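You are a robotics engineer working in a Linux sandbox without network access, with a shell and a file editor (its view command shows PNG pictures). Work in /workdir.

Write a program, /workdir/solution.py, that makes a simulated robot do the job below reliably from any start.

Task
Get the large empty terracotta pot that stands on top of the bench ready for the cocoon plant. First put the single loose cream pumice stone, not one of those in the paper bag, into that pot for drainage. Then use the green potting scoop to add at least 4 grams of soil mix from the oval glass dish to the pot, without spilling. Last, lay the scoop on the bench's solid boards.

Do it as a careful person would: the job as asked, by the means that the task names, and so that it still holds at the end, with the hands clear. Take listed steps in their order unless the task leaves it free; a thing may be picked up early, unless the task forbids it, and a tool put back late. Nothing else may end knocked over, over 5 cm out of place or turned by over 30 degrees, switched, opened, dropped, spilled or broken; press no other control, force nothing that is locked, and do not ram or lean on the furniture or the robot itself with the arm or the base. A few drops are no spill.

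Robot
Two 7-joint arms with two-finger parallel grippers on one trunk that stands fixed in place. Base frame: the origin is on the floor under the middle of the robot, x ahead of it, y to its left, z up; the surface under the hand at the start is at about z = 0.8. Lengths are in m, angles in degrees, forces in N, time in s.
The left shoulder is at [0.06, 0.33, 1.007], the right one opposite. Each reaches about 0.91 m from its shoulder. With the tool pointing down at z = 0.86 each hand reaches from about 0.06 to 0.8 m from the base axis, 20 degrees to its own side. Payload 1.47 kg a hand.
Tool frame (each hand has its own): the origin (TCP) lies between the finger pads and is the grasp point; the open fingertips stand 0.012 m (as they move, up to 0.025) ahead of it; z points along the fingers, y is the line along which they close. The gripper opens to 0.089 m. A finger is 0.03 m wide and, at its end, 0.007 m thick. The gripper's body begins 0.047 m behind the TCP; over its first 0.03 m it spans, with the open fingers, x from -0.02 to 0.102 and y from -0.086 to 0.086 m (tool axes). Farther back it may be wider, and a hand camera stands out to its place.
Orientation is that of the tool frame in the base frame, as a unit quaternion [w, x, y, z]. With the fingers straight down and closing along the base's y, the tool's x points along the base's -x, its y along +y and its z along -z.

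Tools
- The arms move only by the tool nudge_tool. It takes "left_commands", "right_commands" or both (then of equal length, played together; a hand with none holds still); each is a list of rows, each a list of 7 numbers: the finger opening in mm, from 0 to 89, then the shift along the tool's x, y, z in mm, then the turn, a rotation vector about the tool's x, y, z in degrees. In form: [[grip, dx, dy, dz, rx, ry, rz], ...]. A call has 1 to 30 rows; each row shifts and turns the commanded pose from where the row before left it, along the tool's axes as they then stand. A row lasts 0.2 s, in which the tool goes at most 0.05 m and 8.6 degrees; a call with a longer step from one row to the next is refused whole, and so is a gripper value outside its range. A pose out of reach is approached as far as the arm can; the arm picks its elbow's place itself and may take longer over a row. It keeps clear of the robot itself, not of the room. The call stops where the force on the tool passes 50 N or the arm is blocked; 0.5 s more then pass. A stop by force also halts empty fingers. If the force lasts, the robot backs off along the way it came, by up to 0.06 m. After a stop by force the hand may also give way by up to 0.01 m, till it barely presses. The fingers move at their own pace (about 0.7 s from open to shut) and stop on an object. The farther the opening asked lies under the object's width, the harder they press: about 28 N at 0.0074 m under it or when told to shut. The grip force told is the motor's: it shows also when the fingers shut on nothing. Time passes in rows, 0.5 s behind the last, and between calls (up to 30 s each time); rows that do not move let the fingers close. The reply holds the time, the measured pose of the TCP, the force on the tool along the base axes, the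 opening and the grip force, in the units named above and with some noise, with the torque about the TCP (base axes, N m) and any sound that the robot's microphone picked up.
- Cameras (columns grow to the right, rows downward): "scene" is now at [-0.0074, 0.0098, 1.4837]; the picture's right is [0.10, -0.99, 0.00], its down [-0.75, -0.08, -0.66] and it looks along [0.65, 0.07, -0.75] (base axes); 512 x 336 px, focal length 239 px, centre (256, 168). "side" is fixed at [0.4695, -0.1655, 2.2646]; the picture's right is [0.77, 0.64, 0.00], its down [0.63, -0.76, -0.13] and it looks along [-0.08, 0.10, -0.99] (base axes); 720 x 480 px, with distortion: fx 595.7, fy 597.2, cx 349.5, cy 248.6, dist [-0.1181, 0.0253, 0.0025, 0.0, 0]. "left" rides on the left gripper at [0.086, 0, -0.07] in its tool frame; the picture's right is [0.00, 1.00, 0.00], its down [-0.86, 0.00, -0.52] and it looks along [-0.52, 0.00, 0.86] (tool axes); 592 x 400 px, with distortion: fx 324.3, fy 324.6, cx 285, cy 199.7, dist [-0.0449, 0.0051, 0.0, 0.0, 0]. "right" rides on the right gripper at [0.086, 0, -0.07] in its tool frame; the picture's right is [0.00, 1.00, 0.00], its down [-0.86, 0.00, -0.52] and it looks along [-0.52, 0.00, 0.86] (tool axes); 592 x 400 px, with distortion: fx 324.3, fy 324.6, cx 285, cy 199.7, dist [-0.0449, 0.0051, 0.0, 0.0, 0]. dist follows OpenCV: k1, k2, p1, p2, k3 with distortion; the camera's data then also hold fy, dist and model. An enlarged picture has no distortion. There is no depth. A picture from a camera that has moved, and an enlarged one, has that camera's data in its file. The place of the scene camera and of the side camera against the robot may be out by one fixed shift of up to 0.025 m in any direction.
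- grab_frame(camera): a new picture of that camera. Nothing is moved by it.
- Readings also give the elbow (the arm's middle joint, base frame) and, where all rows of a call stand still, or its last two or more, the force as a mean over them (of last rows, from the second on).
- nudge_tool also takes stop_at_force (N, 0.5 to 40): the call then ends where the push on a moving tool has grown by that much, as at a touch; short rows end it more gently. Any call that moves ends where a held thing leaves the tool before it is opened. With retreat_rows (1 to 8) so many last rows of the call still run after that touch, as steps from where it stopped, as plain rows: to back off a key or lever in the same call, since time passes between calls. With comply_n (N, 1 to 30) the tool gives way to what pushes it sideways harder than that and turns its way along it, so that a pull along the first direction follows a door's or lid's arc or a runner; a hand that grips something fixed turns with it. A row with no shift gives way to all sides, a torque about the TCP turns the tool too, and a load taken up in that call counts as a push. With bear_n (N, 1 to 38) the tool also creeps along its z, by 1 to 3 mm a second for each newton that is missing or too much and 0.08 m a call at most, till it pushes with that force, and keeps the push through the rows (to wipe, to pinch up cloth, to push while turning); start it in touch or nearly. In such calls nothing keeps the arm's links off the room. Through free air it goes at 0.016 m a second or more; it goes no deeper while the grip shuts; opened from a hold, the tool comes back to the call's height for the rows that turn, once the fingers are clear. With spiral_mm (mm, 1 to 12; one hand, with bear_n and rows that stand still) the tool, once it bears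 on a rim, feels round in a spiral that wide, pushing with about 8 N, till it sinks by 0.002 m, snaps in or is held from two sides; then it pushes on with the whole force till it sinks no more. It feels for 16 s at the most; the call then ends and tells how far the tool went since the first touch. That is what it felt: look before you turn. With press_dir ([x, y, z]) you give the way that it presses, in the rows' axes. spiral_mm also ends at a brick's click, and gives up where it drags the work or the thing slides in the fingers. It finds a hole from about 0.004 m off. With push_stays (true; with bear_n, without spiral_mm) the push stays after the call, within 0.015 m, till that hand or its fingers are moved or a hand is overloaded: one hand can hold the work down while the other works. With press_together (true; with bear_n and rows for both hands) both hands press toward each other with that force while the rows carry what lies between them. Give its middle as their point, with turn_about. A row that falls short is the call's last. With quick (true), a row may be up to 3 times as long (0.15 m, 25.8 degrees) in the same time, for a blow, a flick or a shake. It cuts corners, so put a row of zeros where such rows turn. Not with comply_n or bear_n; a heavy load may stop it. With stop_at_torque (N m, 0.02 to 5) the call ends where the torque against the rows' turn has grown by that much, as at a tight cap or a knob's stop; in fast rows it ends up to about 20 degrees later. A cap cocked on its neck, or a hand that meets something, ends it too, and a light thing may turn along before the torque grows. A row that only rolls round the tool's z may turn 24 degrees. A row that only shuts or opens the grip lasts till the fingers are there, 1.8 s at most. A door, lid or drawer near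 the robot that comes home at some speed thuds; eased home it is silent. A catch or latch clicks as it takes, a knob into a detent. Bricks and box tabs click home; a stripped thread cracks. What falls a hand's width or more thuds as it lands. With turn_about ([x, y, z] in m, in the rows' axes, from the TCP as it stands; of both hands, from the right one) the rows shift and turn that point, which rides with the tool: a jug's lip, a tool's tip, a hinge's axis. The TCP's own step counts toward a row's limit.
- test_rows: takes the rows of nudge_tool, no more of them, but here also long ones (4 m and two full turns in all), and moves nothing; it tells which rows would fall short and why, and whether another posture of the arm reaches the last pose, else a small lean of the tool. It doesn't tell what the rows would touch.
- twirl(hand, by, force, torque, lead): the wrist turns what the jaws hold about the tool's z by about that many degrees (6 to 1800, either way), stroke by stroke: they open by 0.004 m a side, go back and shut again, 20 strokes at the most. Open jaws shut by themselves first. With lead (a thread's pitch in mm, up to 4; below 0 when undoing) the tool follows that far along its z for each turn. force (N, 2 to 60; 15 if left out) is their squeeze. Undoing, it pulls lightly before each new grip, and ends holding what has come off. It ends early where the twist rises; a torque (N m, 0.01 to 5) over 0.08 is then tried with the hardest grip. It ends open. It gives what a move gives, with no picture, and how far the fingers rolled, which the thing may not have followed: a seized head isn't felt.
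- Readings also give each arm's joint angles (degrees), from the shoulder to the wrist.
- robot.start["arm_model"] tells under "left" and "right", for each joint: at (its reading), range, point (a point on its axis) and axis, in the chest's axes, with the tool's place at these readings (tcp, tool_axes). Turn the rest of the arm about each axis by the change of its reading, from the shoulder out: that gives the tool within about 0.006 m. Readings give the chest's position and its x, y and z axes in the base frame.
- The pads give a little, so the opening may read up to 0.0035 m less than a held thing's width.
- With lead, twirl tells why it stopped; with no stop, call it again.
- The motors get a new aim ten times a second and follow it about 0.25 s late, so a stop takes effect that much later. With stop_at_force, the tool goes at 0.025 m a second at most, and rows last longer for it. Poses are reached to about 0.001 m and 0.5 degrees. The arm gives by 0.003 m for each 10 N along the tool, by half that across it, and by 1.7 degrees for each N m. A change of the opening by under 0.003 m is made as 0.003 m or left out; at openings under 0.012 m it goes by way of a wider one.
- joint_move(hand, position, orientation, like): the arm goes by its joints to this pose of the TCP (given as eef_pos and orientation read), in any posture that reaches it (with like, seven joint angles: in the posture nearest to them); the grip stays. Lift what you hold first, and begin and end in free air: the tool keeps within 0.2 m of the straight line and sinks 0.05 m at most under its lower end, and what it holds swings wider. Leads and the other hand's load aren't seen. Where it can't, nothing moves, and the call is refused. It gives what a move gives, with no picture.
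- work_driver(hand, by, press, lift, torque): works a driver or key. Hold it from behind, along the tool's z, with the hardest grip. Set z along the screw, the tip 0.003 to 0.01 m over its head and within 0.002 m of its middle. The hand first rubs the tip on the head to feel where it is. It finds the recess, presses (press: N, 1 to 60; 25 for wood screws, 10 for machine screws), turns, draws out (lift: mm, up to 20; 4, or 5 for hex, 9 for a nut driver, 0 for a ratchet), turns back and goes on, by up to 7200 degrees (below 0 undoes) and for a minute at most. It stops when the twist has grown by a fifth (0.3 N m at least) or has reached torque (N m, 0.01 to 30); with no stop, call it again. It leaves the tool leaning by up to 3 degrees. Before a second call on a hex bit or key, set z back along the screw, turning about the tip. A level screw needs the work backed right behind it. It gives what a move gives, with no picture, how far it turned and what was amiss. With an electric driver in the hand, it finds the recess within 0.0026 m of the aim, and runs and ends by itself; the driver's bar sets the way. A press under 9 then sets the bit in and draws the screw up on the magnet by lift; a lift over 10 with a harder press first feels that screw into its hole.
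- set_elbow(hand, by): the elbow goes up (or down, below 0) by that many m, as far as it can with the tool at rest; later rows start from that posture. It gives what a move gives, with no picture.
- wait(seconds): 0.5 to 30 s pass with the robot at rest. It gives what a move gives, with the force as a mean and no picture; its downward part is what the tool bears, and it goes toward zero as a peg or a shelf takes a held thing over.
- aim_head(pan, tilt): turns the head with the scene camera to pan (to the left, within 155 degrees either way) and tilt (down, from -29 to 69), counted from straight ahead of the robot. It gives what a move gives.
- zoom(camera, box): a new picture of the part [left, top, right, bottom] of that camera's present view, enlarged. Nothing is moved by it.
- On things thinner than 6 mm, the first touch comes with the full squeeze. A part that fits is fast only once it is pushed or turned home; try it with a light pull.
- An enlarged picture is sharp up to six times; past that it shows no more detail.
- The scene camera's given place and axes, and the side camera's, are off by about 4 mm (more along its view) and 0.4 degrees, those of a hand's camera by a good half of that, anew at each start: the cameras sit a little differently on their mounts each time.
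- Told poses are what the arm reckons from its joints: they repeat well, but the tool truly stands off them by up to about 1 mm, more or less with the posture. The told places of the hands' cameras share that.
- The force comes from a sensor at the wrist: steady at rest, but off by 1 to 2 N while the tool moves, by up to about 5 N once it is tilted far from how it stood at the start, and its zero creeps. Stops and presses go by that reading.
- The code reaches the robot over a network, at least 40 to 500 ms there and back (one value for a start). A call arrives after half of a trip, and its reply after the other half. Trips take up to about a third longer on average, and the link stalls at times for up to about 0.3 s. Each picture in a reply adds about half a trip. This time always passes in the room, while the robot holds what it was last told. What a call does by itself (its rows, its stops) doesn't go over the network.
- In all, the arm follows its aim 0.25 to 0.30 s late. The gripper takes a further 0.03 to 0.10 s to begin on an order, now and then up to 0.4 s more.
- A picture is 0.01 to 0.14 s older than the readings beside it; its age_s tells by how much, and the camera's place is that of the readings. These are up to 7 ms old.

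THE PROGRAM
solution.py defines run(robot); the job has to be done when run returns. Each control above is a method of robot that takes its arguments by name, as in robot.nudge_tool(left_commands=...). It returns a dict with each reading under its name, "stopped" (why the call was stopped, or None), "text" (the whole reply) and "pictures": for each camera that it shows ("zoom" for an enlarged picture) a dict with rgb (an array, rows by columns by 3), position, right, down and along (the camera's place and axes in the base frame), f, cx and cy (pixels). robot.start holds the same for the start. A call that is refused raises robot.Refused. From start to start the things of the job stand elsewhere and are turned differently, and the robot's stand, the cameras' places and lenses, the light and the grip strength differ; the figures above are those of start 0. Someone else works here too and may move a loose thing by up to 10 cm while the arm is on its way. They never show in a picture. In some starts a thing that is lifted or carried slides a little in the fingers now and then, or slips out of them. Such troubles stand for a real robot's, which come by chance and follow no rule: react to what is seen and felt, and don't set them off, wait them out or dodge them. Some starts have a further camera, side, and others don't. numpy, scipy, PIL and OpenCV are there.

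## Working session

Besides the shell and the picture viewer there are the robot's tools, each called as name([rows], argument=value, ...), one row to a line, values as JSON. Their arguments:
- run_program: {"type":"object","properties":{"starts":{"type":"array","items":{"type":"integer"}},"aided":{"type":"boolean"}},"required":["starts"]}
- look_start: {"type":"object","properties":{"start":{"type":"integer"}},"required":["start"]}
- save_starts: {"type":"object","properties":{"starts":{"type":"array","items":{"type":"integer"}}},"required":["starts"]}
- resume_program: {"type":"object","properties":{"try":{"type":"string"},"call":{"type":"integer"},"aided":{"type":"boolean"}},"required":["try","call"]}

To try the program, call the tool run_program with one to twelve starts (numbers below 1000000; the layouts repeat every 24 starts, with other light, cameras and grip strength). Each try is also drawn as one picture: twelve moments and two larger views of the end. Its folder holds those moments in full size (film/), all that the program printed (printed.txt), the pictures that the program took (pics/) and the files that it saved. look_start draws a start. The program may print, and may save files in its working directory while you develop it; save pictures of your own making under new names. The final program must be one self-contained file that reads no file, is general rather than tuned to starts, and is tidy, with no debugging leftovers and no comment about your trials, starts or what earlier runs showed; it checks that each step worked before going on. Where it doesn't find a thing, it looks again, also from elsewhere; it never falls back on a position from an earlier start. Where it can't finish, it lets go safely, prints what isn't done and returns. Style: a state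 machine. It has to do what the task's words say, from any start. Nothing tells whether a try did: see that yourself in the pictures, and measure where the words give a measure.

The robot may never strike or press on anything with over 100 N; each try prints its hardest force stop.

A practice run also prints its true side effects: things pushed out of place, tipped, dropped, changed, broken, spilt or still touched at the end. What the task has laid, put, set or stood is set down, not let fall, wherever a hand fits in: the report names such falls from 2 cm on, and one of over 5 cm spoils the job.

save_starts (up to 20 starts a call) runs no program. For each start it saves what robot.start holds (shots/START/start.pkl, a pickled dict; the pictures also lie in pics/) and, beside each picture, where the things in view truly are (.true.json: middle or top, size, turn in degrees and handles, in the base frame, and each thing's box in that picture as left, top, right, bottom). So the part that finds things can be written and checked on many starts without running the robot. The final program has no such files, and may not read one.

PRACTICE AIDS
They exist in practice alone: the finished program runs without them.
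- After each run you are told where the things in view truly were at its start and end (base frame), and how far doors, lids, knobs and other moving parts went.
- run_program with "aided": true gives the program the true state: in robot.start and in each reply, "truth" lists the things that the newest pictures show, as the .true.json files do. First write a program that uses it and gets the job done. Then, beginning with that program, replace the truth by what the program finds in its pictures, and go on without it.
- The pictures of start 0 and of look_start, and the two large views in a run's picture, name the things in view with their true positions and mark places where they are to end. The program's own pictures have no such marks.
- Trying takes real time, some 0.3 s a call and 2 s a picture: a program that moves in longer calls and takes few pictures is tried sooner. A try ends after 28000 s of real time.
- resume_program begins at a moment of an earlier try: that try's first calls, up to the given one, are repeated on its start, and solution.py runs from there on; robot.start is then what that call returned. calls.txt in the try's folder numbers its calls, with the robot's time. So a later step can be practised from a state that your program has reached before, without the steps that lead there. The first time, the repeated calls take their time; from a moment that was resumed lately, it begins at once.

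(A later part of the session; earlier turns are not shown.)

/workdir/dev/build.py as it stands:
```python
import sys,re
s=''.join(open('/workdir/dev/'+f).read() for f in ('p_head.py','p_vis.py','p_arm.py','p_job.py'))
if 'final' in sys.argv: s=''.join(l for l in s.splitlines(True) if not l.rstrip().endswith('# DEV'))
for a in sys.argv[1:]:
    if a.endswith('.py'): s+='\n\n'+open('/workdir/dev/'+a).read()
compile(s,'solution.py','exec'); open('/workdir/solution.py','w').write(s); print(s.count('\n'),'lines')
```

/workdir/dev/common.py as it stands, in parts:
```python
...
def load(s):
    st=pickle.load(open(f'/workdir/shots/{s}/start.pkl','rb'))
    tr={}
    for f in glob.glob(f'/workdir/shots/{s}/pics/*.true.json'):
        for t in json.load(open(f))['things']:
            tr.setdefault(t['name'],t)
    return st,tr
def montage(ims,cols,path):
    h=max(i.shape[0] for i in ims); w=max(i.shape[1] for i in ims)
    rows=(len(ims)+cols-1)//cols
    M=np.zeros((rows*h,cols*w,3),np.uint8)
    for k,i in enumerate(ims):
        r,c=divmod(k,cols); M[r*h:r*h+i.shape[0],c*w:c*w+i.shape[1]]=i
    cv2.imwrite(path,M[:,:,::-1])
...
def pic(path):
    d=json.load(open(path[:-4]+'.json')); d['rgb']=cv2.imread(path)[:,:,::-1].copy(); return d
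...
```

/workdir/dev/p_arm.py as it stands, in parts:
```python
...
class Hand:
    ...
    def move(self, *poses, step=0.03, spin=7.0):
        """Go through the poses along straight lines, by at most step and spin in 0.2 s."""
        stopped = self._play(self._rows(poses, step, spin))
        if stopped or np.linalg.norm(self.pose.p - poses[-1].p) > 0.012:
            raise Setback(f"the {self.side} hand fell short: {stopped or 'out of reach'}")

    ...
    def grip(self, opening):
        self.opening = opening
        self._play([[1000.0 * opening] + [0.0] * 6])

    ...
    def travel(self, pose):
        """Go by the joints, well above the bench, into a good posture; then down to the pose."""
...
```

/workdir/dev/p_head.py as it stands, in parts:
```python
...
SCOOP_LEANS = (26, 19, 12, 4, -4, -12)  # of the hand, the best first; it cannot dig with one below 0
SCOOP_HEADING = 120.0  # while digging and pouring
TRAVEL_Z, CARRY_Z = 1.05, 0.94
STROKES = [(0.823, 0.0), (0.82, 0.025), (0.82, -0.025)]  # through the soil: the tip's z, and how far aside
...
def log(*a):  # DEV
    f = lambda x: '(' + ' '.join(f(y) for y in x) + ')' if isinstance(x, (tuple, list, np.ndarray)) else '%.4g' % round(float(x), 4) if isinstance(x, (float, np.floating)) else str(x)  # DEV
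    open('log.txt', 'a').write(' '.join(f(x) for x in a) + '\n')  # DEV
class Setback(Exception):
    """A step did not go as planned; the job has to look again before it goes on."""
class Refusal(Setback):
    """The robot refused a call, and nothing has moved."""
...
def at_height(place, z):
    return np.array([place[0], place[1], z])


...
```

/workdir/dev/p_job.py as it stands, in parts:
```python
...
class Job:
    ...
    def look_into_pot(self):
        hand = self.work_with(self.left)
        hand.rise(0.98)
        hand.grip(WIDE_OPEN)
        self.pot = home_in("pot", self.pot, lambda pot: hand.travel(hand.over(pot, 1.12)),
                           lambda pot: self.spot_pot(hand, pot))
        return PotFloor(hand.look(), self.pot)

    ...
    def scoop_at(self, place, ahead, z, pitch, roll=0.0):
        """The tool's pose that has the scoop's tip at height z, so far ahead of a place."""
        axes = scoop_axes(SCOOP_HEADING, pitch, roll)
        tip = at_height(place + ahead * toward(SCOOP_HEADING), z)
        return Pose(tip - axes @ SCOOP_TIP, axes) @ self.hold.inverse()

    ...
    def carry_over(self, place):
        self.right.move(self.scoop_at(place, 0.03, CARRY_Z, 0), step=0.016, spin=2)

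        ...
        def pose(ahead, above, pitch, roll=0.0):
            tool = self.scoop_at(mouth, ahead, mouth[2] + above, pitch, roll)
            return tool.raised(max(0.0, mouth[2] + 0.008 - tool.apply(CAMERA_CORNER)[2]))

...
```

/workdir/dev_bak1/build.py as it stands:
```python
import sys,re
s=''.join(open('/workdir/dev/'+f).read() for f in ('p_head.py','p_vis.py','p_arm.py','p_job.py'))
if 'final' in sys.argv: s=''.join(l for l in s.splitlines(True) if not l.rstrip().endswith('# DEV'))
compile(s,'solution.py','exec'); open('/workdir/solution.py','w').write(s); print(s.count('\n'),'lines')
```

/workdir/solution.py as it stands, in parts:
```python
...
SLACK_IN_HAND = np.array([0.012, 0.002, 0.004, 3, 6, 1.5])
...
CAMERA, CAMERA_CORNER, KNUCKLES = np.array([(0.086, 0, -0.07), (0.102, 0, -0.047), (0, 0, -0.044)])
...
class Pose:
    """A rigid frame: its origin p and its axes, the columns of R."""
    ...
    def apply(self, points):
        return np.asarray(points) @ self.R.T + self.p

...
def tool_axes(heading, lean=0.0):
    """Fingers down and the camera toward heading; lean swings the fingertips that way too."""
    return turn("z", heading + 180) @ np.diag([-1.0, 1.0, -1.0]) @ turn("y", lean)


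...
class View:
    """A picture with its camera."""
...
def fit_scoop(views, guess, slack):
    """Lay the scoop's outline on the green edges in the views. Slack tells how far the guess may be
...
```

```bash
cd /workdir/dev; cat p_vis.py
```

```text
# ---------------------------------------------------------------- pictures

class Tones:
    """Logarithmic colour measures, which shade and exposure hardly change."""

    def __init__(self, rgb, blur=1.0):
        r, g, b = np.log(cv2.GaussianBlur(rgb, (0, 0), blur) + 5.0).transpose(2, 0, 1)
        self.light = (r + g + b) / 3
        self.red = r - g
        self.yellow = r - b
        self.green = np.minimum(g - (r + b) / 2, 2 * (g - np.maximum(r, b)) + 0.2)


class View:
    """A picture with its camera."""

    def __init__(self, picture):
        self.rgb = np.asarray(picture["rgb"], np.float32)
        self.eye = np.array(picture["position"], float)
        self.axes = np.array([picture["right"], picture["down"], picture["along"]], float)
        self.focal = np.array([picture["f"], picture.get("fy", picture["f"])], float)
        self.centre = np.array([picture["cx"], picture["cy"]], float) - 0.5
        self.radial = np.array(picture.get("dist", (0.0, 0.0)), float)[:2]

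    def _bulge(self, xy):
        r2 = np.minimum((xy ** 2).sum(-1, keepdims=True), 3.0)
        return 1 + self.radial[0] * r2 + self.radial[1] * r2 ** 2

    def pixels(self, points):
        local = (np.asarray(points) - self.eye) @ self.axes.T
        xy = local[..., :2] / np.maximum(local[..., 2:], 1e-3)
        return xy * self._bulge(xy) * self.focal + self.centre

    def rays(self, pixels):
        xy = seen = (np.asarray(pixels, float) - self.centre) / self.focal
        for _ in range(5):
            xy = seen / self._bulge(xy)
        return xy @ self.axes[:2] + self.axes[2]

    def on_plane(self, pixels, z):
        rays = self.rays(pixels)
        return self.eye + rays * ((z - self.eye[2]) / np.minimum(rays[..., 2:], -0.05))

    def shows(self, pixels, margin=1):
        return ((pixels >= margin) & (pixels <= np.array(self.rgb.shape[1::-1]) - 1 - margin)).all(-1)


class Plan:
    """A view redrawn to scale on a level plane: rows run along x, columns along y."""

    def __init__(self, view, middle, half, step):
        self.step = step
        self.points = grid(middle, half, step)
        self.corner = self.points[0, 0]
        pixels = view.pixels(self.points).astype(np.float32)
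        self.seen = view.shows(pixels)
        self.rgb = cv2.remap(view.rgb, pixels, None, cv2.INTER_LINEAR, borderMode=cv2.BORDER_REPLICATE)

    def place(self, cells):
        return self.corner + np.asarray(cells) @ (self.step * np.eye(2, 3))

    def cell(self, places):
        return (np.asarray(places)[..., :2] - self.corner[:2]) / self.step

    def disc(self, radius):
        return cv2.getStructuringElement(cv2.MORPH_ELLIPSE, (2 * int(round(radius / self.step)) + 1,) * 2)

    def opened(self, mask, radius):
        return cv2.morphologyEx(mask.astype(np.uint8), cv2.MORPH_OPEN, self.disc(radius)) > 0

    def closed(self, mask, radius):
        return cv2.morphologyEx(mask.astype(np.uint8), cv2.MORPH_CLOSE, self.disc(radius)) > 0

    def within(self, place, radius):
        return apart(self.points, place) < radius

    def area(self, mask):
        return float(mask.sum()) * self.step ** 2

    def blobs(self, mask, least_area):
        labels, _ = ndimage.label(mask, np.ones((3, 3)))
        areas = np.bincount(labels.ravel()) * self.step ** 2
        return [labels == k for k in np.flatnonzero(areas >= least_area) if k]


def spread(points):
    """The middle of a patch of points, its half axes (long, short) as an ellipse, and its long direction."""
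    values, vectors = np.linalg.eigh(np.cov(points[:, :2].T))
    return points.mean(0), 2 * np.sqrt(np.maximum(values[::-1], 0)), np.r_[vectors[:, 1], 0.0]


def hull(mask):
    filled = np.zeros(mask.shape, np.uint8)
    cv2.fillConvexPoly(filled, cv2.convexHull(cv2.findNonZero(mask.astype(np.uint8))), 1)
    return filled > 0


def sample(image, cells):
    return ndimage.map_coordinates(image, np.moveaxis(cells, -1, 0), order=1, mode="nearest")


# ---------------------------------------------------------------- finding things

def closed_path(gain):
    """The column for each row of gain that sums highest, going round and never jumping."""
    count = len(gain)
    totals = [gain[0]]
    for k in range(1, 3 * count):
        totals.append(ndimage.maximum_filter1d(totals[-1], 3, mode="nearest") + gain[k % count])
    path = [int(totals[-1].argmax())]
    for total in totals[-2:count - 1:-1]:
        low = max(path[-1] - 1, 0)
        path.append(low + int(total[low:path[-1] + 2].argmax()))
    return np.array(path[::-1][:count])


def stone_likeness(tones, cell):
    """How well a closed, sharp, stone-sized edge on plain ground runs round cell (1 mm), and its middle."""
    spokes = np.array([toward(a)[:2] for a in range(0, 360, 10)])
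    radii = np.arange(4, 42)
    for _ in range(3):
        web = cell + spokes[:, None] * radii[:, None]
        light, yellow = sample(tones.light, web), sample(tones.yellow, web)
        edges = np.abs(np.gradient(light, axis=1)) + 2 * np.gradient(yellow, axis=1)
        rim = 3 + closed_path(np.minimum(edges[:, 3:18], 0.1))
        cell = cell + 2 * (spokes * radii[rim, None]).mean(0)
    sharp = np.sort(np.minimum(edges[np.arange(len(rim)), rim], 0.06))[:18].mean()
    arcs = (np.arange(0, 36, 2)[:, None] + np.arange(28)) % 36  # a part of the ground may lie off the bench
    busy = np.median(edges[:, 26:].max(1)[arcs], axis=1) + np.median(np.abs(edges[:, :2]).max(1))
    ground = np.stack([0.3 * light[:, 24:].mean(1), yellow[:, 24:].mean(1)])[:, arcs]
    uneven = np.percentile(np.abs(ground - np.median(ground, axis=2, keepdims=True)).sum(0), 60, axis=1)
    widths = radii[rim].reshape(2, -1).sum(0)
    misfit = np.abs(widths - np.clip(widths, 22, 36)).mean()
    brighter = np.median(light[:, :4]) - np.median(light[:, 24:])
    if sharp < 0.018 or not -0.4 < brighter < 0.5:
        return 0.0, cell
    return sharp / (0.02 + (busy + uneven).min()) / (1 + misfit), cell


def find_stones(view, middle, half, least):
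    """Places on the bench that may be the stone, which is greyer than the wood; the likeliest first."""
    plan = Plan(view, at_height(middle, BENCH_Z + STONE_MIDDLE), half, 0.001)
    tones, yellow = Tones(plan.rgb, 1.0), Tones(plan.rgb, 4.0).yellow
    around = [np.roll(yellow, tuple((25 * toward(a)[:2]).astype(int)), (0, 1)) for a in range(0, 360, 30)]
    greyer = np.partition(around, 3, axis=0)[3] - yellow
    peaks = (greyer == ndimage.maximum_filter(greyer, 21)) & (greyer > 0.02) & plan.seen
    rated = sorted((stone_likeness(tones, cell) for cell in np.argwhere(peaks)), key=lambda r: -r[0])
    log('stones', *[(l, plan.place(c)[:2]) for l, c in rated[:3]])  # DEV
    return [plan.place(cell) for likeness, cell in rated if likeness >= least]


def find_stones_on_soil(view, dish):
    """Places in the dish where the soil surrounds a pale patch that is far larger than a grain."""
    plan = Plan(view, at_height(dish.p, SOIL_Z + STONE_MIDDLE / 2), 0.2, 0.001)
    tones = Tones(plan.rgb, 1.0)
    soil = (oval_radius(dish, plan.points, SOIL_HALF_AXES) < 0.9) & plan.seen
    if not soil.any():
        return []
    pale = (tones.red < 0.6 * np.median(tones.red[soil])) & (tones.light > np.median(tones.light[soil]) + 0.2)
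    patches = [patch for patch in plan.blobs(plan.opened(pale & plan.seen, 0.008), 2.5e-4)
               if plan.area(patch) < 9e-4 and soil[patch].mean() > 0.5]
    log('on soil', *[(1e4 * plan.area(p), plan.points[p].mean(0)) for p in patches])  # DEV
    return [plan.points[patch].mean(0) for patch in sorted(patches, key=np.sum, reverse=True)]


def find_pot(view, middle, half):
    """The place where most of the pot's silhouette borders on terracotta, or None."""
    red = Tones(view.rgb, 1.0).red
    outward = np.array([toward(a) for a in range(0, 360, 8)])
    heights, radii = BENCH_Z + POT_PROFILE[:, 0], POT_PROFILE[:, 1]
    scales = (view.eye[2] - POT_RIM_Z) / (view.eye[2] - heights)

    def agreement(places, gap):
        reach = ((places - view.eye) @ outward.T)[..., None] + radii
        level = (reach * scales).argmax(-1)
        sides = []
        for offset in (-gap, gap):
            points = places[:, None] + outward * (radii[level] + offset)[..., None]
            points[..., 2] = heights[level]
            pixels = view.pixels(points)
            sides.append(np.where(view.shows(pixels), sample(red, pixels[..., ::-1]), np.nan))
        inner, outer = sides
        return np.nan_to_num(np.clip((inner - np.maximum(outer, 0.15)) / 0.25, 0, 1) * (inner > 0.35)).mean(1)

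    place = at_height(middle, POT_RIM_Z)
    for span, step, gap in ((half, 0.006, 0.007), (0.01, 0.001, 0.003)):
        places = grid(place, span, step).reshape(-1, 3)
        scores = agreement(places, gap)
        if scores.max() < 0.3:
            return None
        near = (np.linalg.norm(places - places[scores.argmax()], axis=1) < 0.01) & (scores > 0.95 * scores.max())
        place = places[near].mean(0)
    log('pot', scores.max(), place)  # DEV
    return place


def best_match(plan, weights, shape, border, headings):
    """Where a flat shape covers most of weights, with least just outside it: score, place and heading."""
    reach = int((np.abs(shape).max() * 1.05 + border) / plan.step) + 1
    best = (-1.0, None, None)
    for heading in headings:
        inside = np.zeros((2 * reach + 1,) * 2, np.uint8)
        corners = (shape @ turn("z", heading).T)[:, 1::-1] / plan.step + reach
        cv2.fillPoly(inside, [np.round(corners).astype(np.int32)], 1)
        outside = cv2.dilate(inside, plan.disc(border)) - inside
        kernel = (inside / inside.sum() - outside / outside.sum()).astype(np.float32)
        scores = cv2.filter2D(weights.astype(np.float32), -1, kernel, borderType=cv2.BORDER_CONSTANT)
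        if scores.max() > best[0]:
            best = (scores.max(), plan.place(np.unravel_index(scores.argmax(), scores.shape)), heading)
    return best


def find_dish(view, middle, half):
    """The oval of grainy, brown soil: its middle and the heading of its length, or None."""
    plan = Plan(view, at_height(middle, SOIL_Z), half, 0.002)
    fine, smooth = Tones(plan.rgb, 1.0), Tones(plan.rgb, 3.0)
    grainy = cv2.GaussianBlur(np.abs(fine.light - smooth.light), (0, 0), 2)
    brown = smooth.red - np.median(smooth.red[plan.seen])
    soil = np.clip((grainy - 0.02) / 0.03, 0, 1) * np.clip(brown / 0.06, 0, 1) * (brown < 0.38) * plan.seen
    score, place, heading = best_match(plan, soil, CIRCLE * SOIL_HALF_AXES, 0.02, range(0, 180, 10))
    log('dish', score, place, heading)  # DEV
    return Pose(place, turn("z", heading)) if score > 0.35 else None


def find_scoop(view, middle, half, z=SCOOP_REST_Z):
    """The green shape of the scoop, lying about level at height z, or None."""
    plan = Plan(view, at_height(middle, z), half, 0.002)
    green = (Tones(plan.rgb, 0.7).green > GREEN) & plan.seen
    score, place, heading = best_match(plan, green, SCOOP_OUTLINE, 0.016, range(0, 360, 5))
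    log('scoop', score, place, heading)  # DEV
    return Pose(place, scoop_axes(heading, SCOOP_REST_PITCH)) if score > 0.45 else None


def fit_scoop(views, guess, slack):
    """Lay the scoop's outline on the green edges in the views. Slack tells how far the guess may be
    out, along and about the scoop's axes. Gives the pose and the share of the outline that fits."""
    depths = []
    for view in views:
        green = (Tones(view.rgb, 1.0).green > GREEN).astype(np.uint8)
        green = cv2.morphologyEx(green, cv2.MORPH_OPEN, np.ones((3, 3)))
        depth = cv2.distanceTransform(green, cv2.DIST_L2, 5) - cv2.distanceTransform(1 - green, cv2.DIST_L2, 5)
        depths.append(cv2.GaussianBlur(depth, (0, 0), 1.0))

    def posed(x):
        change = x * slack
        return guess @ Pose(change[:3], Rotation.from_rotvec(change[3:], degrees=True).as_matrix())

    def misses(x):
        points = posed(x).apply(SCOOP_OUTLINE)
        found = []
        for view, depth in zip(views, depths):
            pixels = view.pixels(points)
            metres = np.linalg.norm(points - view.eye, axis=1) / view.focal[0]
            found.append(np.where(view.shows(pixels), sample(depth, pixels[:, ::-1]) * metres, 0.0015))
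        return np.concatenate(found)

    def residuals(x, scale):
        miss = misses(x) / scale
        return np.r_[miss / np.sqrt(1 + miss ** 2), x]

    fits = []
    for slide in (0.0, -0.8, 0.8):
        x = np.array([slide, 0, 0, 0, 0, 0])
        for scale in (0.003, 0.001):
            fit = least_squares(residuals, x, args=(scale,), max_nfev=25)
            x = fit.x
        fits.append((fit.cost, tuple(x)))
    x = np.array(min(fits)[1])
    return posed(x), float((np.abs(misses(x)) < 0.002).mean())


def soil_in_bowl(view, scoop):
    """The area of the bowl that soil covers; what is out of view counts like the nearest part in view."""
    points = grid(np.array([0.058, 0.0, -0.005]), (0.033, 0.016), 0.001)
    pixels = view.pixels(scoop.apply(points))
    covered = sample(Tones(view.rgb, 1.0).green, pixels[..., ::-1]) < 0.5 * GREEN
    inside = np.abs(points[..., 1]) < np.interp(points[..., 0], *np.transpose(BOWL_EDGE)) - 0.004
    return float((covered & inside).sum()) * 0.001 ** 2


class PotFloor:
    """The floor of the pot, seen from above."""

    def __init__(self, view, pot):
        self.plan = Plan(view, at_height(pot, POT_FLOOR_Z + 0.008), 0.06, 0.0005)
        self.tones = Tones(self.plan.rgb, 2.5)
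        self.floor = self.plan.within(pot, 0.045)

    def stone_area(self):
        clay = np.median(self.tones.red[~self.floor])
        pale = (self.tones.red < 0.6 * clay) & (self.tones.light > np.median(self.tones.light[self.floor]))
        return self.plan.area(self.plan.opened(pale & self.floor, 0.006))

    def soil_area(self, before):
        """The area that has become duller and darker, against the pot's wall, since the earlier view."""
        duller = before.tones.red - self.tones.red + 0.3 * (before.tones.light - self.tones.light)
        soil = (duller - np.median(duller[~self.floor]) > 0.13) & self.floor
        return self.plan.area(self.plan.opened(soil, 0.002))


class Bench:
    """Where the solid boards lie bare and how tall the clutter may be, leaving out the given things."""

    def __init__(self, view, things):
        self.plan = plan = Plan(view, WORK_MIDDLE, (0.35, 0.8), 0.003)
        without_seams = cv2.medianBlur(cv2.morphologyEx(plan.rgb, cv2.MORPH_CLOSE, np.ones((3, 1))), 5)
        tones = Tones(without_seams, 0.8)
        middle = plan.within(WORK_MIDDLE, 0.5) & (np.abs(plan.points[..., 0] - WORK_MIDDLE[0]) < 0.15)
        light, red, yellow = (t - np.median(t[middle]) for t in (tones.light, tones.red, tones.yellow))
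        edge = sum(np.hypot(*np.gradient(t)) for t in (light, 2 * yellow))
        plain = (edge < 0.035) & (light > -0.6) & (np.abs(red) < 0.1) & (np.abs(yellow) < 0.18) & plan.seen
        top = hull(self._wide_parts(plain))
        for points in things:
            cells = plan.cell(view.on_plane(view.pixels(points), BENCH_Z))
            cover = cv2.fillConvexPoly(np.zeros(plain.shape, np.uint8), cv2.convexHull(cells[:, ::-1].astype(np.int32)), 1)
            plain |= top & (cv2.dilate(cover, plan.disc(0.021)) > 0)
        bare = plan.closed(self._wide_parts(plain), 0.006)
        self.room = ndimage.distance_transform_edt(bare) * plan.step
        clutter = plan.opened(~bare & (top | (plan.points[..., 0] > WORK_MIDDLE[0])), 0.018)
        bulk = ndimage.maximum_filter(ndimage.distance_transform_edt(clutter), 15) * plan.step
        self.heights = np.minimum(3 * bulk, TALLEST_CLUTTER) * clutter

    def _wide_parts(self, mask):
        wide = self.plan.blobs(self.plan.opened(self.plan.closed(mask, 0.003), 0.021), 0.03)
        if not wide:
            raise Setback("the bench's boards are not in view")
        return np.any(wide, axis=0)

    def room_at(self, points):
        return sample(self.room, self.plan.cell(points))

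    def surrounds(self, place):
        return (self.room_at(place + 0.035 * CIRCLE) > 0).mean() > 0.45

    def height_at(self, points):
        return sample(self.heights, self.plan.cell(points))
```

View /workdir/runs/022_start168/film.png

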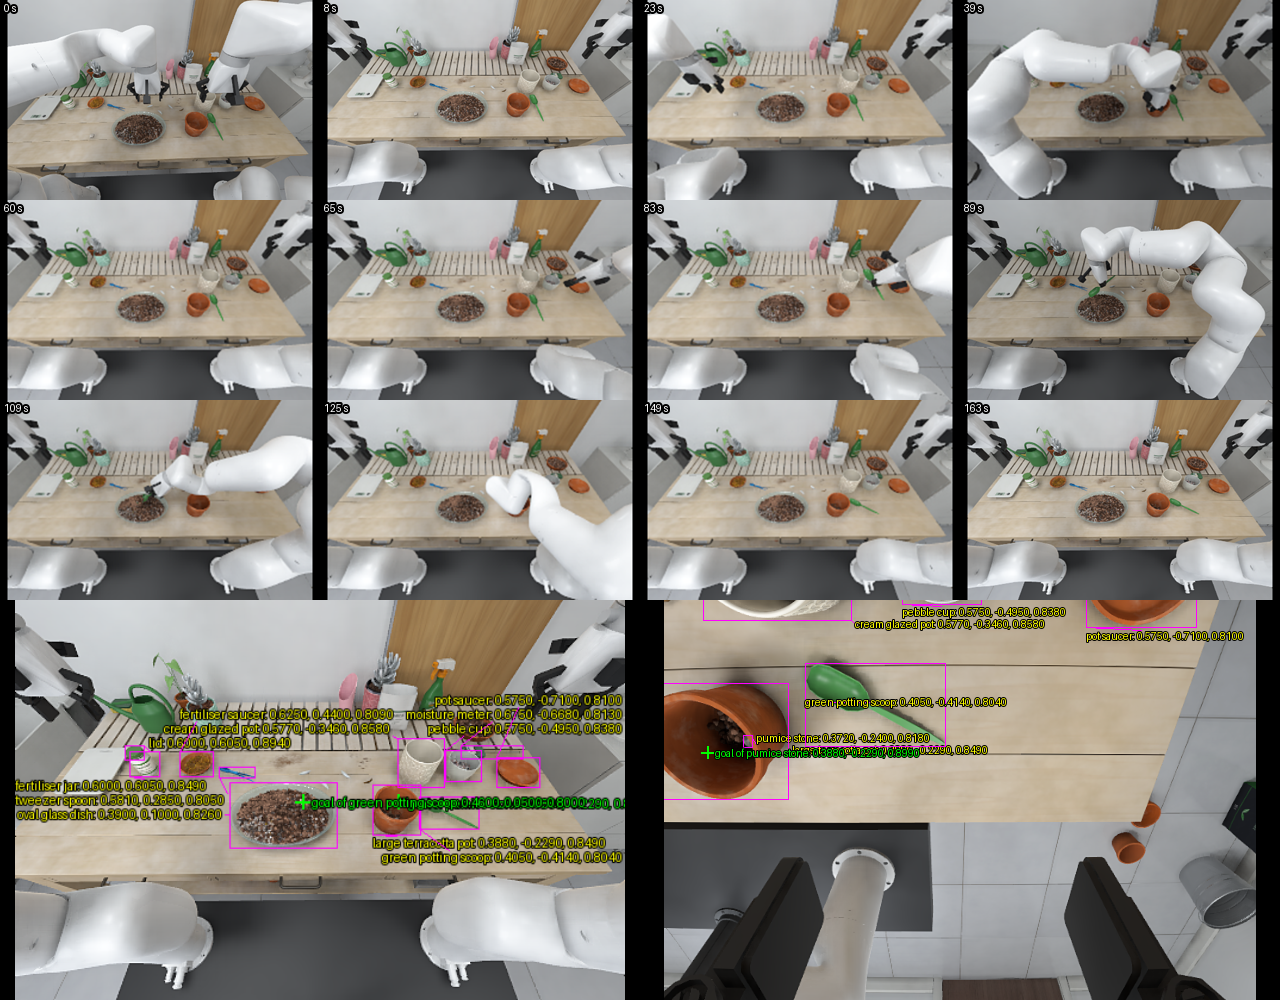

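```bash
cd /workdir; ls runs/022_start168/pics | grep png | tr '\n' ' '; echo; cat runs/022_start168/calls.txt | awk 'NR>=60 && NR<=100' | cut -c1-150; cat dev/common.py; cat runs/022_start168/printed.txt
```

```text
000_left.png 000_right.png 000_scene.png 000_side.png 005_scene.png 007_right.png 009_scene.png 010_zoom.png 015_left.png 021_left.png 023_left.png 032_left.png 034_left.png 046_left.png 047_left.png 051_scene.png 056_right.png 062_right.png 064_right.png 070_right.png 077_right.png 079_scene.png 081_scene.png 086_right.png 090_right.png 094_right.png 096_right.png 097_right.png 101_right.png 106_right.png 113_right.png 120_left.png 125_left.png 126_left.png 
60 80.6 s nudge_tool
61 82.7 s nudge_tool
62 85.8 s joint_move
63 87.8 s nudge_tool
64 87.9 s grab_frame
65 89.3 s nudge_tool
66 89.4 s grab_frame
67 91.1 s nudge_tool
68 91.3 s grab_frame
69 92.5 s nudge_tool
70 98.8 s nudge_tool
71 101.7 s nudge_tool
72 101.9 s grab_frame
73 108.7 s nudge_tool
74 110.2 s nudge_tool
75 110.4 s grab_frame
76 111.6 s nudge_tool
77 115.9 s nudge_tool
78 116.1 s grab_frame
79 118.2 s nudge_tool
80 118.4 s grab_frame
81 118.6 s grab_frame
82 125.1 s nudge_tool
83 129.0 s nudge_tool
84 129.1 s grab_frame
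85 133.0 s nudge_tool
86 134.0 s nudge_tool
87 137.3 s nudge_tool
88 137.4 s grab_frame
89 138.5 s nudge_tool
90 140.6 s nudge_tool
91 141.7 s nudge_tool
92 143.1 s nudge_tool
93 144.8 s nudge_tool
94 145.0 s grab_frame
95 146.7 s nudge_tool
96 149.1 s joint_move
97 150.0 s nudge_tool
98 151.9 s joint_move
99 153.7 s nudge_tool
100 153.8 s grab_frame
import pickle, json, glob, numpy as np, cv2
def load(s):
    st=pickle.load(open(f'/workdir/shots/{s}/start.pkl','rb'))
    tr={}
    for f in glob.glob(f'/workdir/shots/{s}/pics/*.true.json'):
        for t in json.load(open(f))['things']:
            tr.setdefault(t['name'],t)
    return st,tr
def montage(ims,cols,path):
    h=max(i.shape[0] for i in ims); w=max(i.shape[1] for i in ims)
    rows=(len(ims)+cols-1)//cols
    M=np.zeros((rows*h,cols*w,3),np.uint8)
    for k,i in enumerate(ims):
        r,c=divmod(k,cols); M[r*h:r*h+i.shape[0],c*w:c*w+i.shape[1]]=i
    cv2.imwrite(path,M[:,:,::-1])
def pk(s,n,run='014'):
    d=pickle.load(open(f'/workdir/runs/{run}_start{s}/{n}.pkl','rb'))
    t=d.get('truth') or []; t=t['things'] if isinstance(t,dict) else t
    return d['pic'],d['state'],{x['name']:x for x in t}
def pic(path):
    d=json.load(open(path[:-4]+'.json')); d['rgb']=cv2.imread(path)[:,:,::-1].copy(); return d
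def calls(run):
    return [l.split() for l in open(run+'/calls.txt')]
soil area 42.4 poured 14.1 {'survey': 2, 'pick_stone': 2, 'pick_scoop': 2}
Done: the stone and the soil mix are in the pot, and the scoop lies on the bench.
```

```bash
cd /workdir/dev; python -c "
from common import *
r='/workdir/runs/022_start168/'
ims=[cv2.imread(r+'pics/'+n)[:,:,::-1] for n in ('077_right.png','094_right.png','096_right.png')]
for n in ('film/05_65s.png','film/08_109s.png','film/10_149s.png'):
    im=cv2.imread(r+n)[:,:,::-1]; print(im.shape); h,w=im.shape[:2]
    ims.append(cv2.resize(im[int(h*.25):int(h*.65),int(w*.5):int(w*.9)],(592,400),interpolation=cv2.INTER_CUBIC))
montage(ims,3,'/tmp/m.png')"
```

```text
(400, 640, 3)
(400, 640, 3)
(400, 640, 3)
```

View /tmp/m.png

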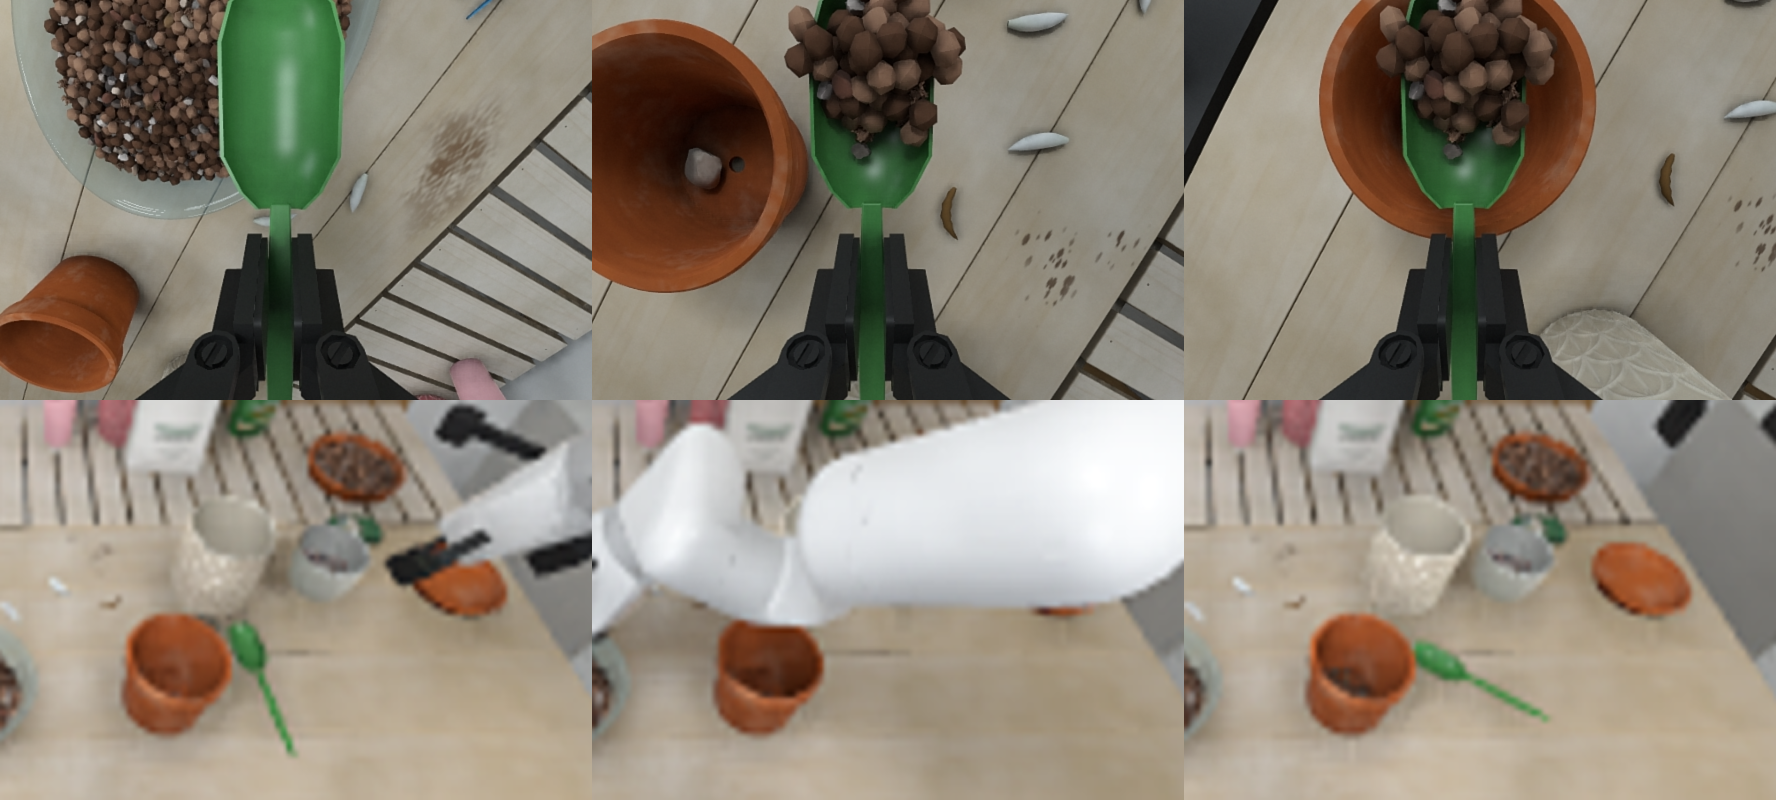

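```bash
cd /workdir/dev; ls ../shots | tr '\n' ' '; python -c "
from common import *
import os
S=sorted(int(s) for s in os.listdir('../shots'))
st,tr=load(0)
for n,t in tr.items(): print(n,t['centre'],t.get('size'))
print()
for s in S[:24]:
    st,tr=load(s)
    p=np.array(tr['large terracotta pot']['centre']) if 'large terracotta pot' in tr else None
    c=tr.get('cream glazed pot'); d=tr.get('oval glass dish')
    print(s,p,c and (c['centre'],c['size']),d and d['centre'])
"
```

```text
0 1 10 11 12 13 14 15 16 17 18 19 2 20 21 22 23 24 25 26 27 28 29 3 30 31 32 33 34 35 36 37 38 39 4 40 41 42 43 44 45 46 47 48 49 5 50 51 52 53 54 55 56 57 58 59 6 60 61 62 63 7 8 9 pumice stone [0.36, 0.382, 0.811] [0.026, 0.027, 0.023]
large terracotta pot [0.388, -0.229, 0.849] [0.128, 0.125, 0.098]
green potting scoop [0.402, -0.37, 0.804] [0.19, 0.042, 0.016]
oval glass dish [0.39, 0.1, 0.826] [0.319, 0.224, 0.052]Traceback (most recent call last):
  File "<string>", line 6, in <module>
    for n,t in tr.items(): print(n,t['centre'],t.get('size'))
                                   ~^^^^^^^^^^
KeyError: 'centre'
```

```bash
cd /workdir/dev; python -c "
from common import *
import os
S=sorted(int(s) for s in os.listdir('../shots'))
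st,tr=load(0)
for n,t in tr.items(): print(n,t.get('centre',t.get('top')),t.get('size'))
print()
for s in S[:24]:
    st,tr=load(s)
    g=lambda n:(tr[n].get('centre') or tr[n].get('top'))[:2] if n in tr else None
    print(s,g('large terracotta pot'),g('cream glazed pot'),g('oval glass dish'),g('pebble cup'),g('fertiliser jar'),g('green potting scoop'),g('pumice stone'))
"
```

```text
pumice stone [0.36, 0.382, 0.811] [0.026, 0.027, 0.023]
large terracotta pot [0.388, -0.229, 0.849] [0.128, 0.125, 0.098]
green potting scoop [0.402, -0.37, 0.804] [0.19, 0.042, 0.016]
oval glass dish [0.39, 0.1, 0.826] [0.319, 0.224, 0.052]
potting bench [0.46, 0.05, 0.8] [1.68, 0.45]
cocoon plant leaf [0.528, -0.027, 0.805] [0.047, 0.01, 0.012]
cream glazed pot [0.575, -0.335, 0.858] [0.121, 0.119, 0.117]

0 [0.388, -0.229] [0.575, -0.335] [0.39, 0.1] None None [0.402, -0.37] [0.36, 0.382]
1 [0.408, -0.222] [0.575, -0.335] [0.361, 0.105] [0.575, -0.495] None [0.343, -0.392] [0.357, 0.313]
2 [0.45, -0.2] None [0.44, 0.05] None None [0.341, -0.435] [0.346, 0.275]
3 [0.371, -0.214] [0.625, -0.335] [0.44, 0.1] None None [0.425, -0.437] [0.517, 0.529]
4 [0.418, -0.123] [0.625, -0.335] [0.398, 0.137] None None [0.348, -0.296] [0.514, 0.363]
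5 [0.359, -0.159] [0.575, -0.335] [0.324, 0.122] None None [0.329, -0.382] [0.286, 0.346]
6 [0.471, -0.194] None [0.369, 0.105] None None [0.395, -0.336] [0.468, 0.358]
7 [0.387, -0.175] None [0.44, 0.15] None None [0.453, -0.373] [0.336, 0.402]
8 [0.4, -0.15] [0.575, -0.335] [0.368, 0.12] None None [0.4, -0.41] [0.534, 0.436]
9 [0.339, -0.145] [0.575, -0.335] [0.319, 0.122] None None [0.318, -0.29] [0.534, 0.181]
10 [0.423, -0.209] None [0.39, 0.05] None None [0.332, -0.459] [0.52, 0.449]
11 [0.364, -0.155] None [0.352, 0.081] None None [0.297, -0.418] [0.512, 0.251]
12 [0.4, -0.1] [0.575, -0.285] [0.39, 0.15] None None [0.454, -0.341] [0.409, 0.459]
13 [0.339, -0.154] [0.575, -0.335] [0.39, 0.1] None None [0.353, -0.384] [0.453, 0.336]
14 [0.467, -0.144] None [0.44, 0.1] None None [0.333, -0.361] [0.295, 0.269]
15 [0.367, -0.191] [0.575, -0.335] [0.39, 0.1] None None [0.377, -0.441] [0.344, 0.489]
16 [0.375, -0.146] None [0.44, 0.15] None None [0.396, -0.35] [0.569, 0.399]
17 [0.34, -0.113] [0.575, -0.285] [0.39, 0.15] None None [0.456, -0.363] [0.237, 0.481]
18 [0.312, -0.162] [0.575, -0.335] [0.39, 0.1] None None [0.421, -0.35] [0.512, 0.345]
19 [0.431, -0.169] [0.575, -0.335] [0.346, 0.112] None None [0.414, -0.433] [0.259, 0.318]
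20 [0.295, -0.152] [0.575, -0.335] [0.39, 0.1] None None [0.344, -0.291] [0.292, 0.507]
21 [0.409, -0.197] [0.575, -0.335] [0.353, 0.151] None None [0.286, -0.397] [0.301, 0.503]
22 [0.4, -0.15] [0.575, -0.335] [0.39, 0.1] None None [0.321, -0.328] [0.521, 0.513]
23 [0.361, -0.157] [0.625, -0.335] [0.44, 0.1] None None [0.346, -0.367] [0.463, 0.383]
```

```bash
cd /workdir/dev; python build.py; cat ../runs/022_start168/pics/094_right.json; python -c "
from common import *
import sys; sys.path.insert(0,'/workdir')
from solution import *
import solution; solution.log=lambda *a:None
for n in ('094_right','096_right','077_right'):
    v=View(pic('/workdir/runs/022_start168/pics/%s.png'%n))
    C=np.array([[0,1,0],[-.86,0,-.52],[-.52,0,.86]]); C/=np.linalg.norm(C,axis=1,keepdims=True)
    R=v.axes.T@C; p=v.eye-R@CAMERA
    tool=Pose(p,R); print(n,p,R[:,2],np.degrees(np.arccos(-R[2,2])))
    hold=Pose([0.0056,-0.001,0.0165],tool_axes(0,22).T)
    s,sh=fit_scoop([v],tool@hold,SLACK_IN_HAND); print(sh,s.apply([[-.095,0,0],[0,0,0],[.095,0,0]]))
    print((tool@hold).apply([[-.095,0,0],[0,0,0],[.095,0,0]]))
"
```

```text
1156 lines
{"position": [0.4789, -0.1837, 1.0485], "right": [0.8637, 0.5041, 0.0034], "down": [0.5023, -0.8611, 0.079], "along": [0.0428, -0.0665, -0.9969], "f": 324.3, "cx": 285.0, "cy": 199.7, "fy": 324.6, "dist": [-0.0449, 0.0051, 0.0, 0.0, 0], "model": "radial", "age_s": 0.066}094_right [ 0.50214105 -0.22282496  0.94737685] [-0.22327441  0.38864362 -0.89395534] 26.62543951411544
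0.8925233644859814 [[ 0.54236102 -0.29476519  0.93296464]
 [ 0.49429806 -0.21286365  0.93569669]
 [ 0.44623511 -0.13096212  0.93842875]]
[[ 0.54281953 -0.29436435  0.92746726]
 [ 0.49506223 -0.21259727  0.93513318]
 [ 0.44730494 -0.1308302   0.94279909]]
096_right [ 0.43003466 -0.29382497  0.94908743] [-0.21905545  0.3886476  -0.895026  ] 26.488230102142424
0.897196261682243 [[ 0.47000338 -0.36566091  0.93229471]
 [ 0.42216731 -0.28371546  0.93687383]
 [ 0.37433124 -0.20177002  0.94145295]]
[[ 0.47062997 -0.36545873  0.92937321]
 [ 0.42302457 -0.28358879  0.93681101]
 [ 0.37541917 -0.20171885  0.9442488 ]]
077_right [0.47857655 0.06919938 1.02054498] [-4.25875917e-04  1.68061781e-02 -9.99809389e-01] 1.1187137960807145
1.0 [[ 0.51809058 -0.00235208  1.04023495]
 [ 0.47401836  0.07364951  1.00410118]
 [ 0.42994613  0.14965111  0.96796742]]
[[ 0.51993191 -0.00248838  1.03840428]
 [ 0.47484479  0.07377568  1.00412251]
 [ 0.42975767  0.15003974  0.96984075]]
```

```bash
cd /workdir/dev; sed -i 's/^TRAVEL_Z, CARRY_Z = 1.05, 0.94/TRAVEL_Z, CARRY_Z = 1.05, 0.955/' p_head.py
cat > f_paths.py <<'E'
# faults by layout; the stone is skipped unless the mode needs it
_POTS = {0:(0.388,-0.229),1:(0.408,-0.222),2:(0.45,-0.2),3:(0.371,-0.214),4:(0.418,-0.123),5:(0.359,-0.159),6:(0.471,-0.194),7:(0.387,-0.175),8:(0.4,-0.15),9:(0.339,-0.145),10:(0.423,-0.209),11:(0.364,-0.155),12:(0.4,-0.1),14:(0.467,-0.144),15:(0.367,-0.191),16:(0.375,-0.146),17:(0.34,-0.113),18:(0.312,-0.162),19:(0.431,-0.169),20:(0.295,-0.152),21:(0.409,-0.197)}
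_MODES = {0:'dish',12:'dish',2:'mid',14:'mid',18:'loaded',17:'giveup_scoop',20:'giveup_stone',19:'refuse',4:'neg'}
def _mode(j):
    if not hasattr(j,'mode'):
        k=min(_MODES,key=lambda k:np.hypot(*(j.pot[:2]-_POTS[k]))); j.mode=_MODES[k]; log('MODE',k,j.mode); print('MODE',j.mode)
    return j.mode
def _wrap(name):
    def deco(f):
        old=getattr(Job,name)
        def new(self): return f(self,old)
        new.__name__=name; setattr(Job,name,new)
    return deco
@_wrap('find_stone')
def _(j,old):
    if _mode(j) in ('giveup_stone','refuse'):
        if j.mode=='refuse':
            def no(self,*a): raise Refusal('FAULT')
            Hand._swing=no
        return old(j)
    j.bare_floor=j.look_into_pot(); j.stone_in_pot=True
    return j.survey
@_wrap('place_stone')
def _(j,old):
    if j.mode=='giveup_stone':
        j.left.move(Pose(at_height(j.pot,0.97),j.left.pose.R)); return j.give_up
    return old(j)
@_wrap('dig')
def _(j,old):
    if j.visits['dig']==1 and j.mode in ('dish','mid'):
        h=j.right; goal=j.scoop_at(j.dish.p,0.06,0.97,-20)
        if j.mode=='mid': goal=Pose(at_height(h.pose.p*.75+goal.p*.25,1.05),h.pose.R)
        h.travel(goal); h.grip(0.03); h.grip(0.0); raise Setback('FAULT')
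    return old(j)
@_wrap('pour')
def _(j,old):
    if j.visits['pour']==1 and j.mode=='loaded':
        j.carry_over(j.pot); raise Setback('FAULT')
    if j.mode=='giveup_scoop':
        j.carry_over(j.pot); j.visits['survey']=99; raise Setback('FAULT')
    return old(j)
@_wrap('pick_scoop')
def _(j,old):
    global SCOOP_LEANS
    keep=SCOOP_LEANS
    if j.mode=='neg' and j.visits['lay_scoop']==0: SCOOP_LEANS=(-12,-4)
    try: return old(j)
    finally: SCOOP_LEANS=keep
E
python build.py f_paths.py
```

```text
1206 lines
```

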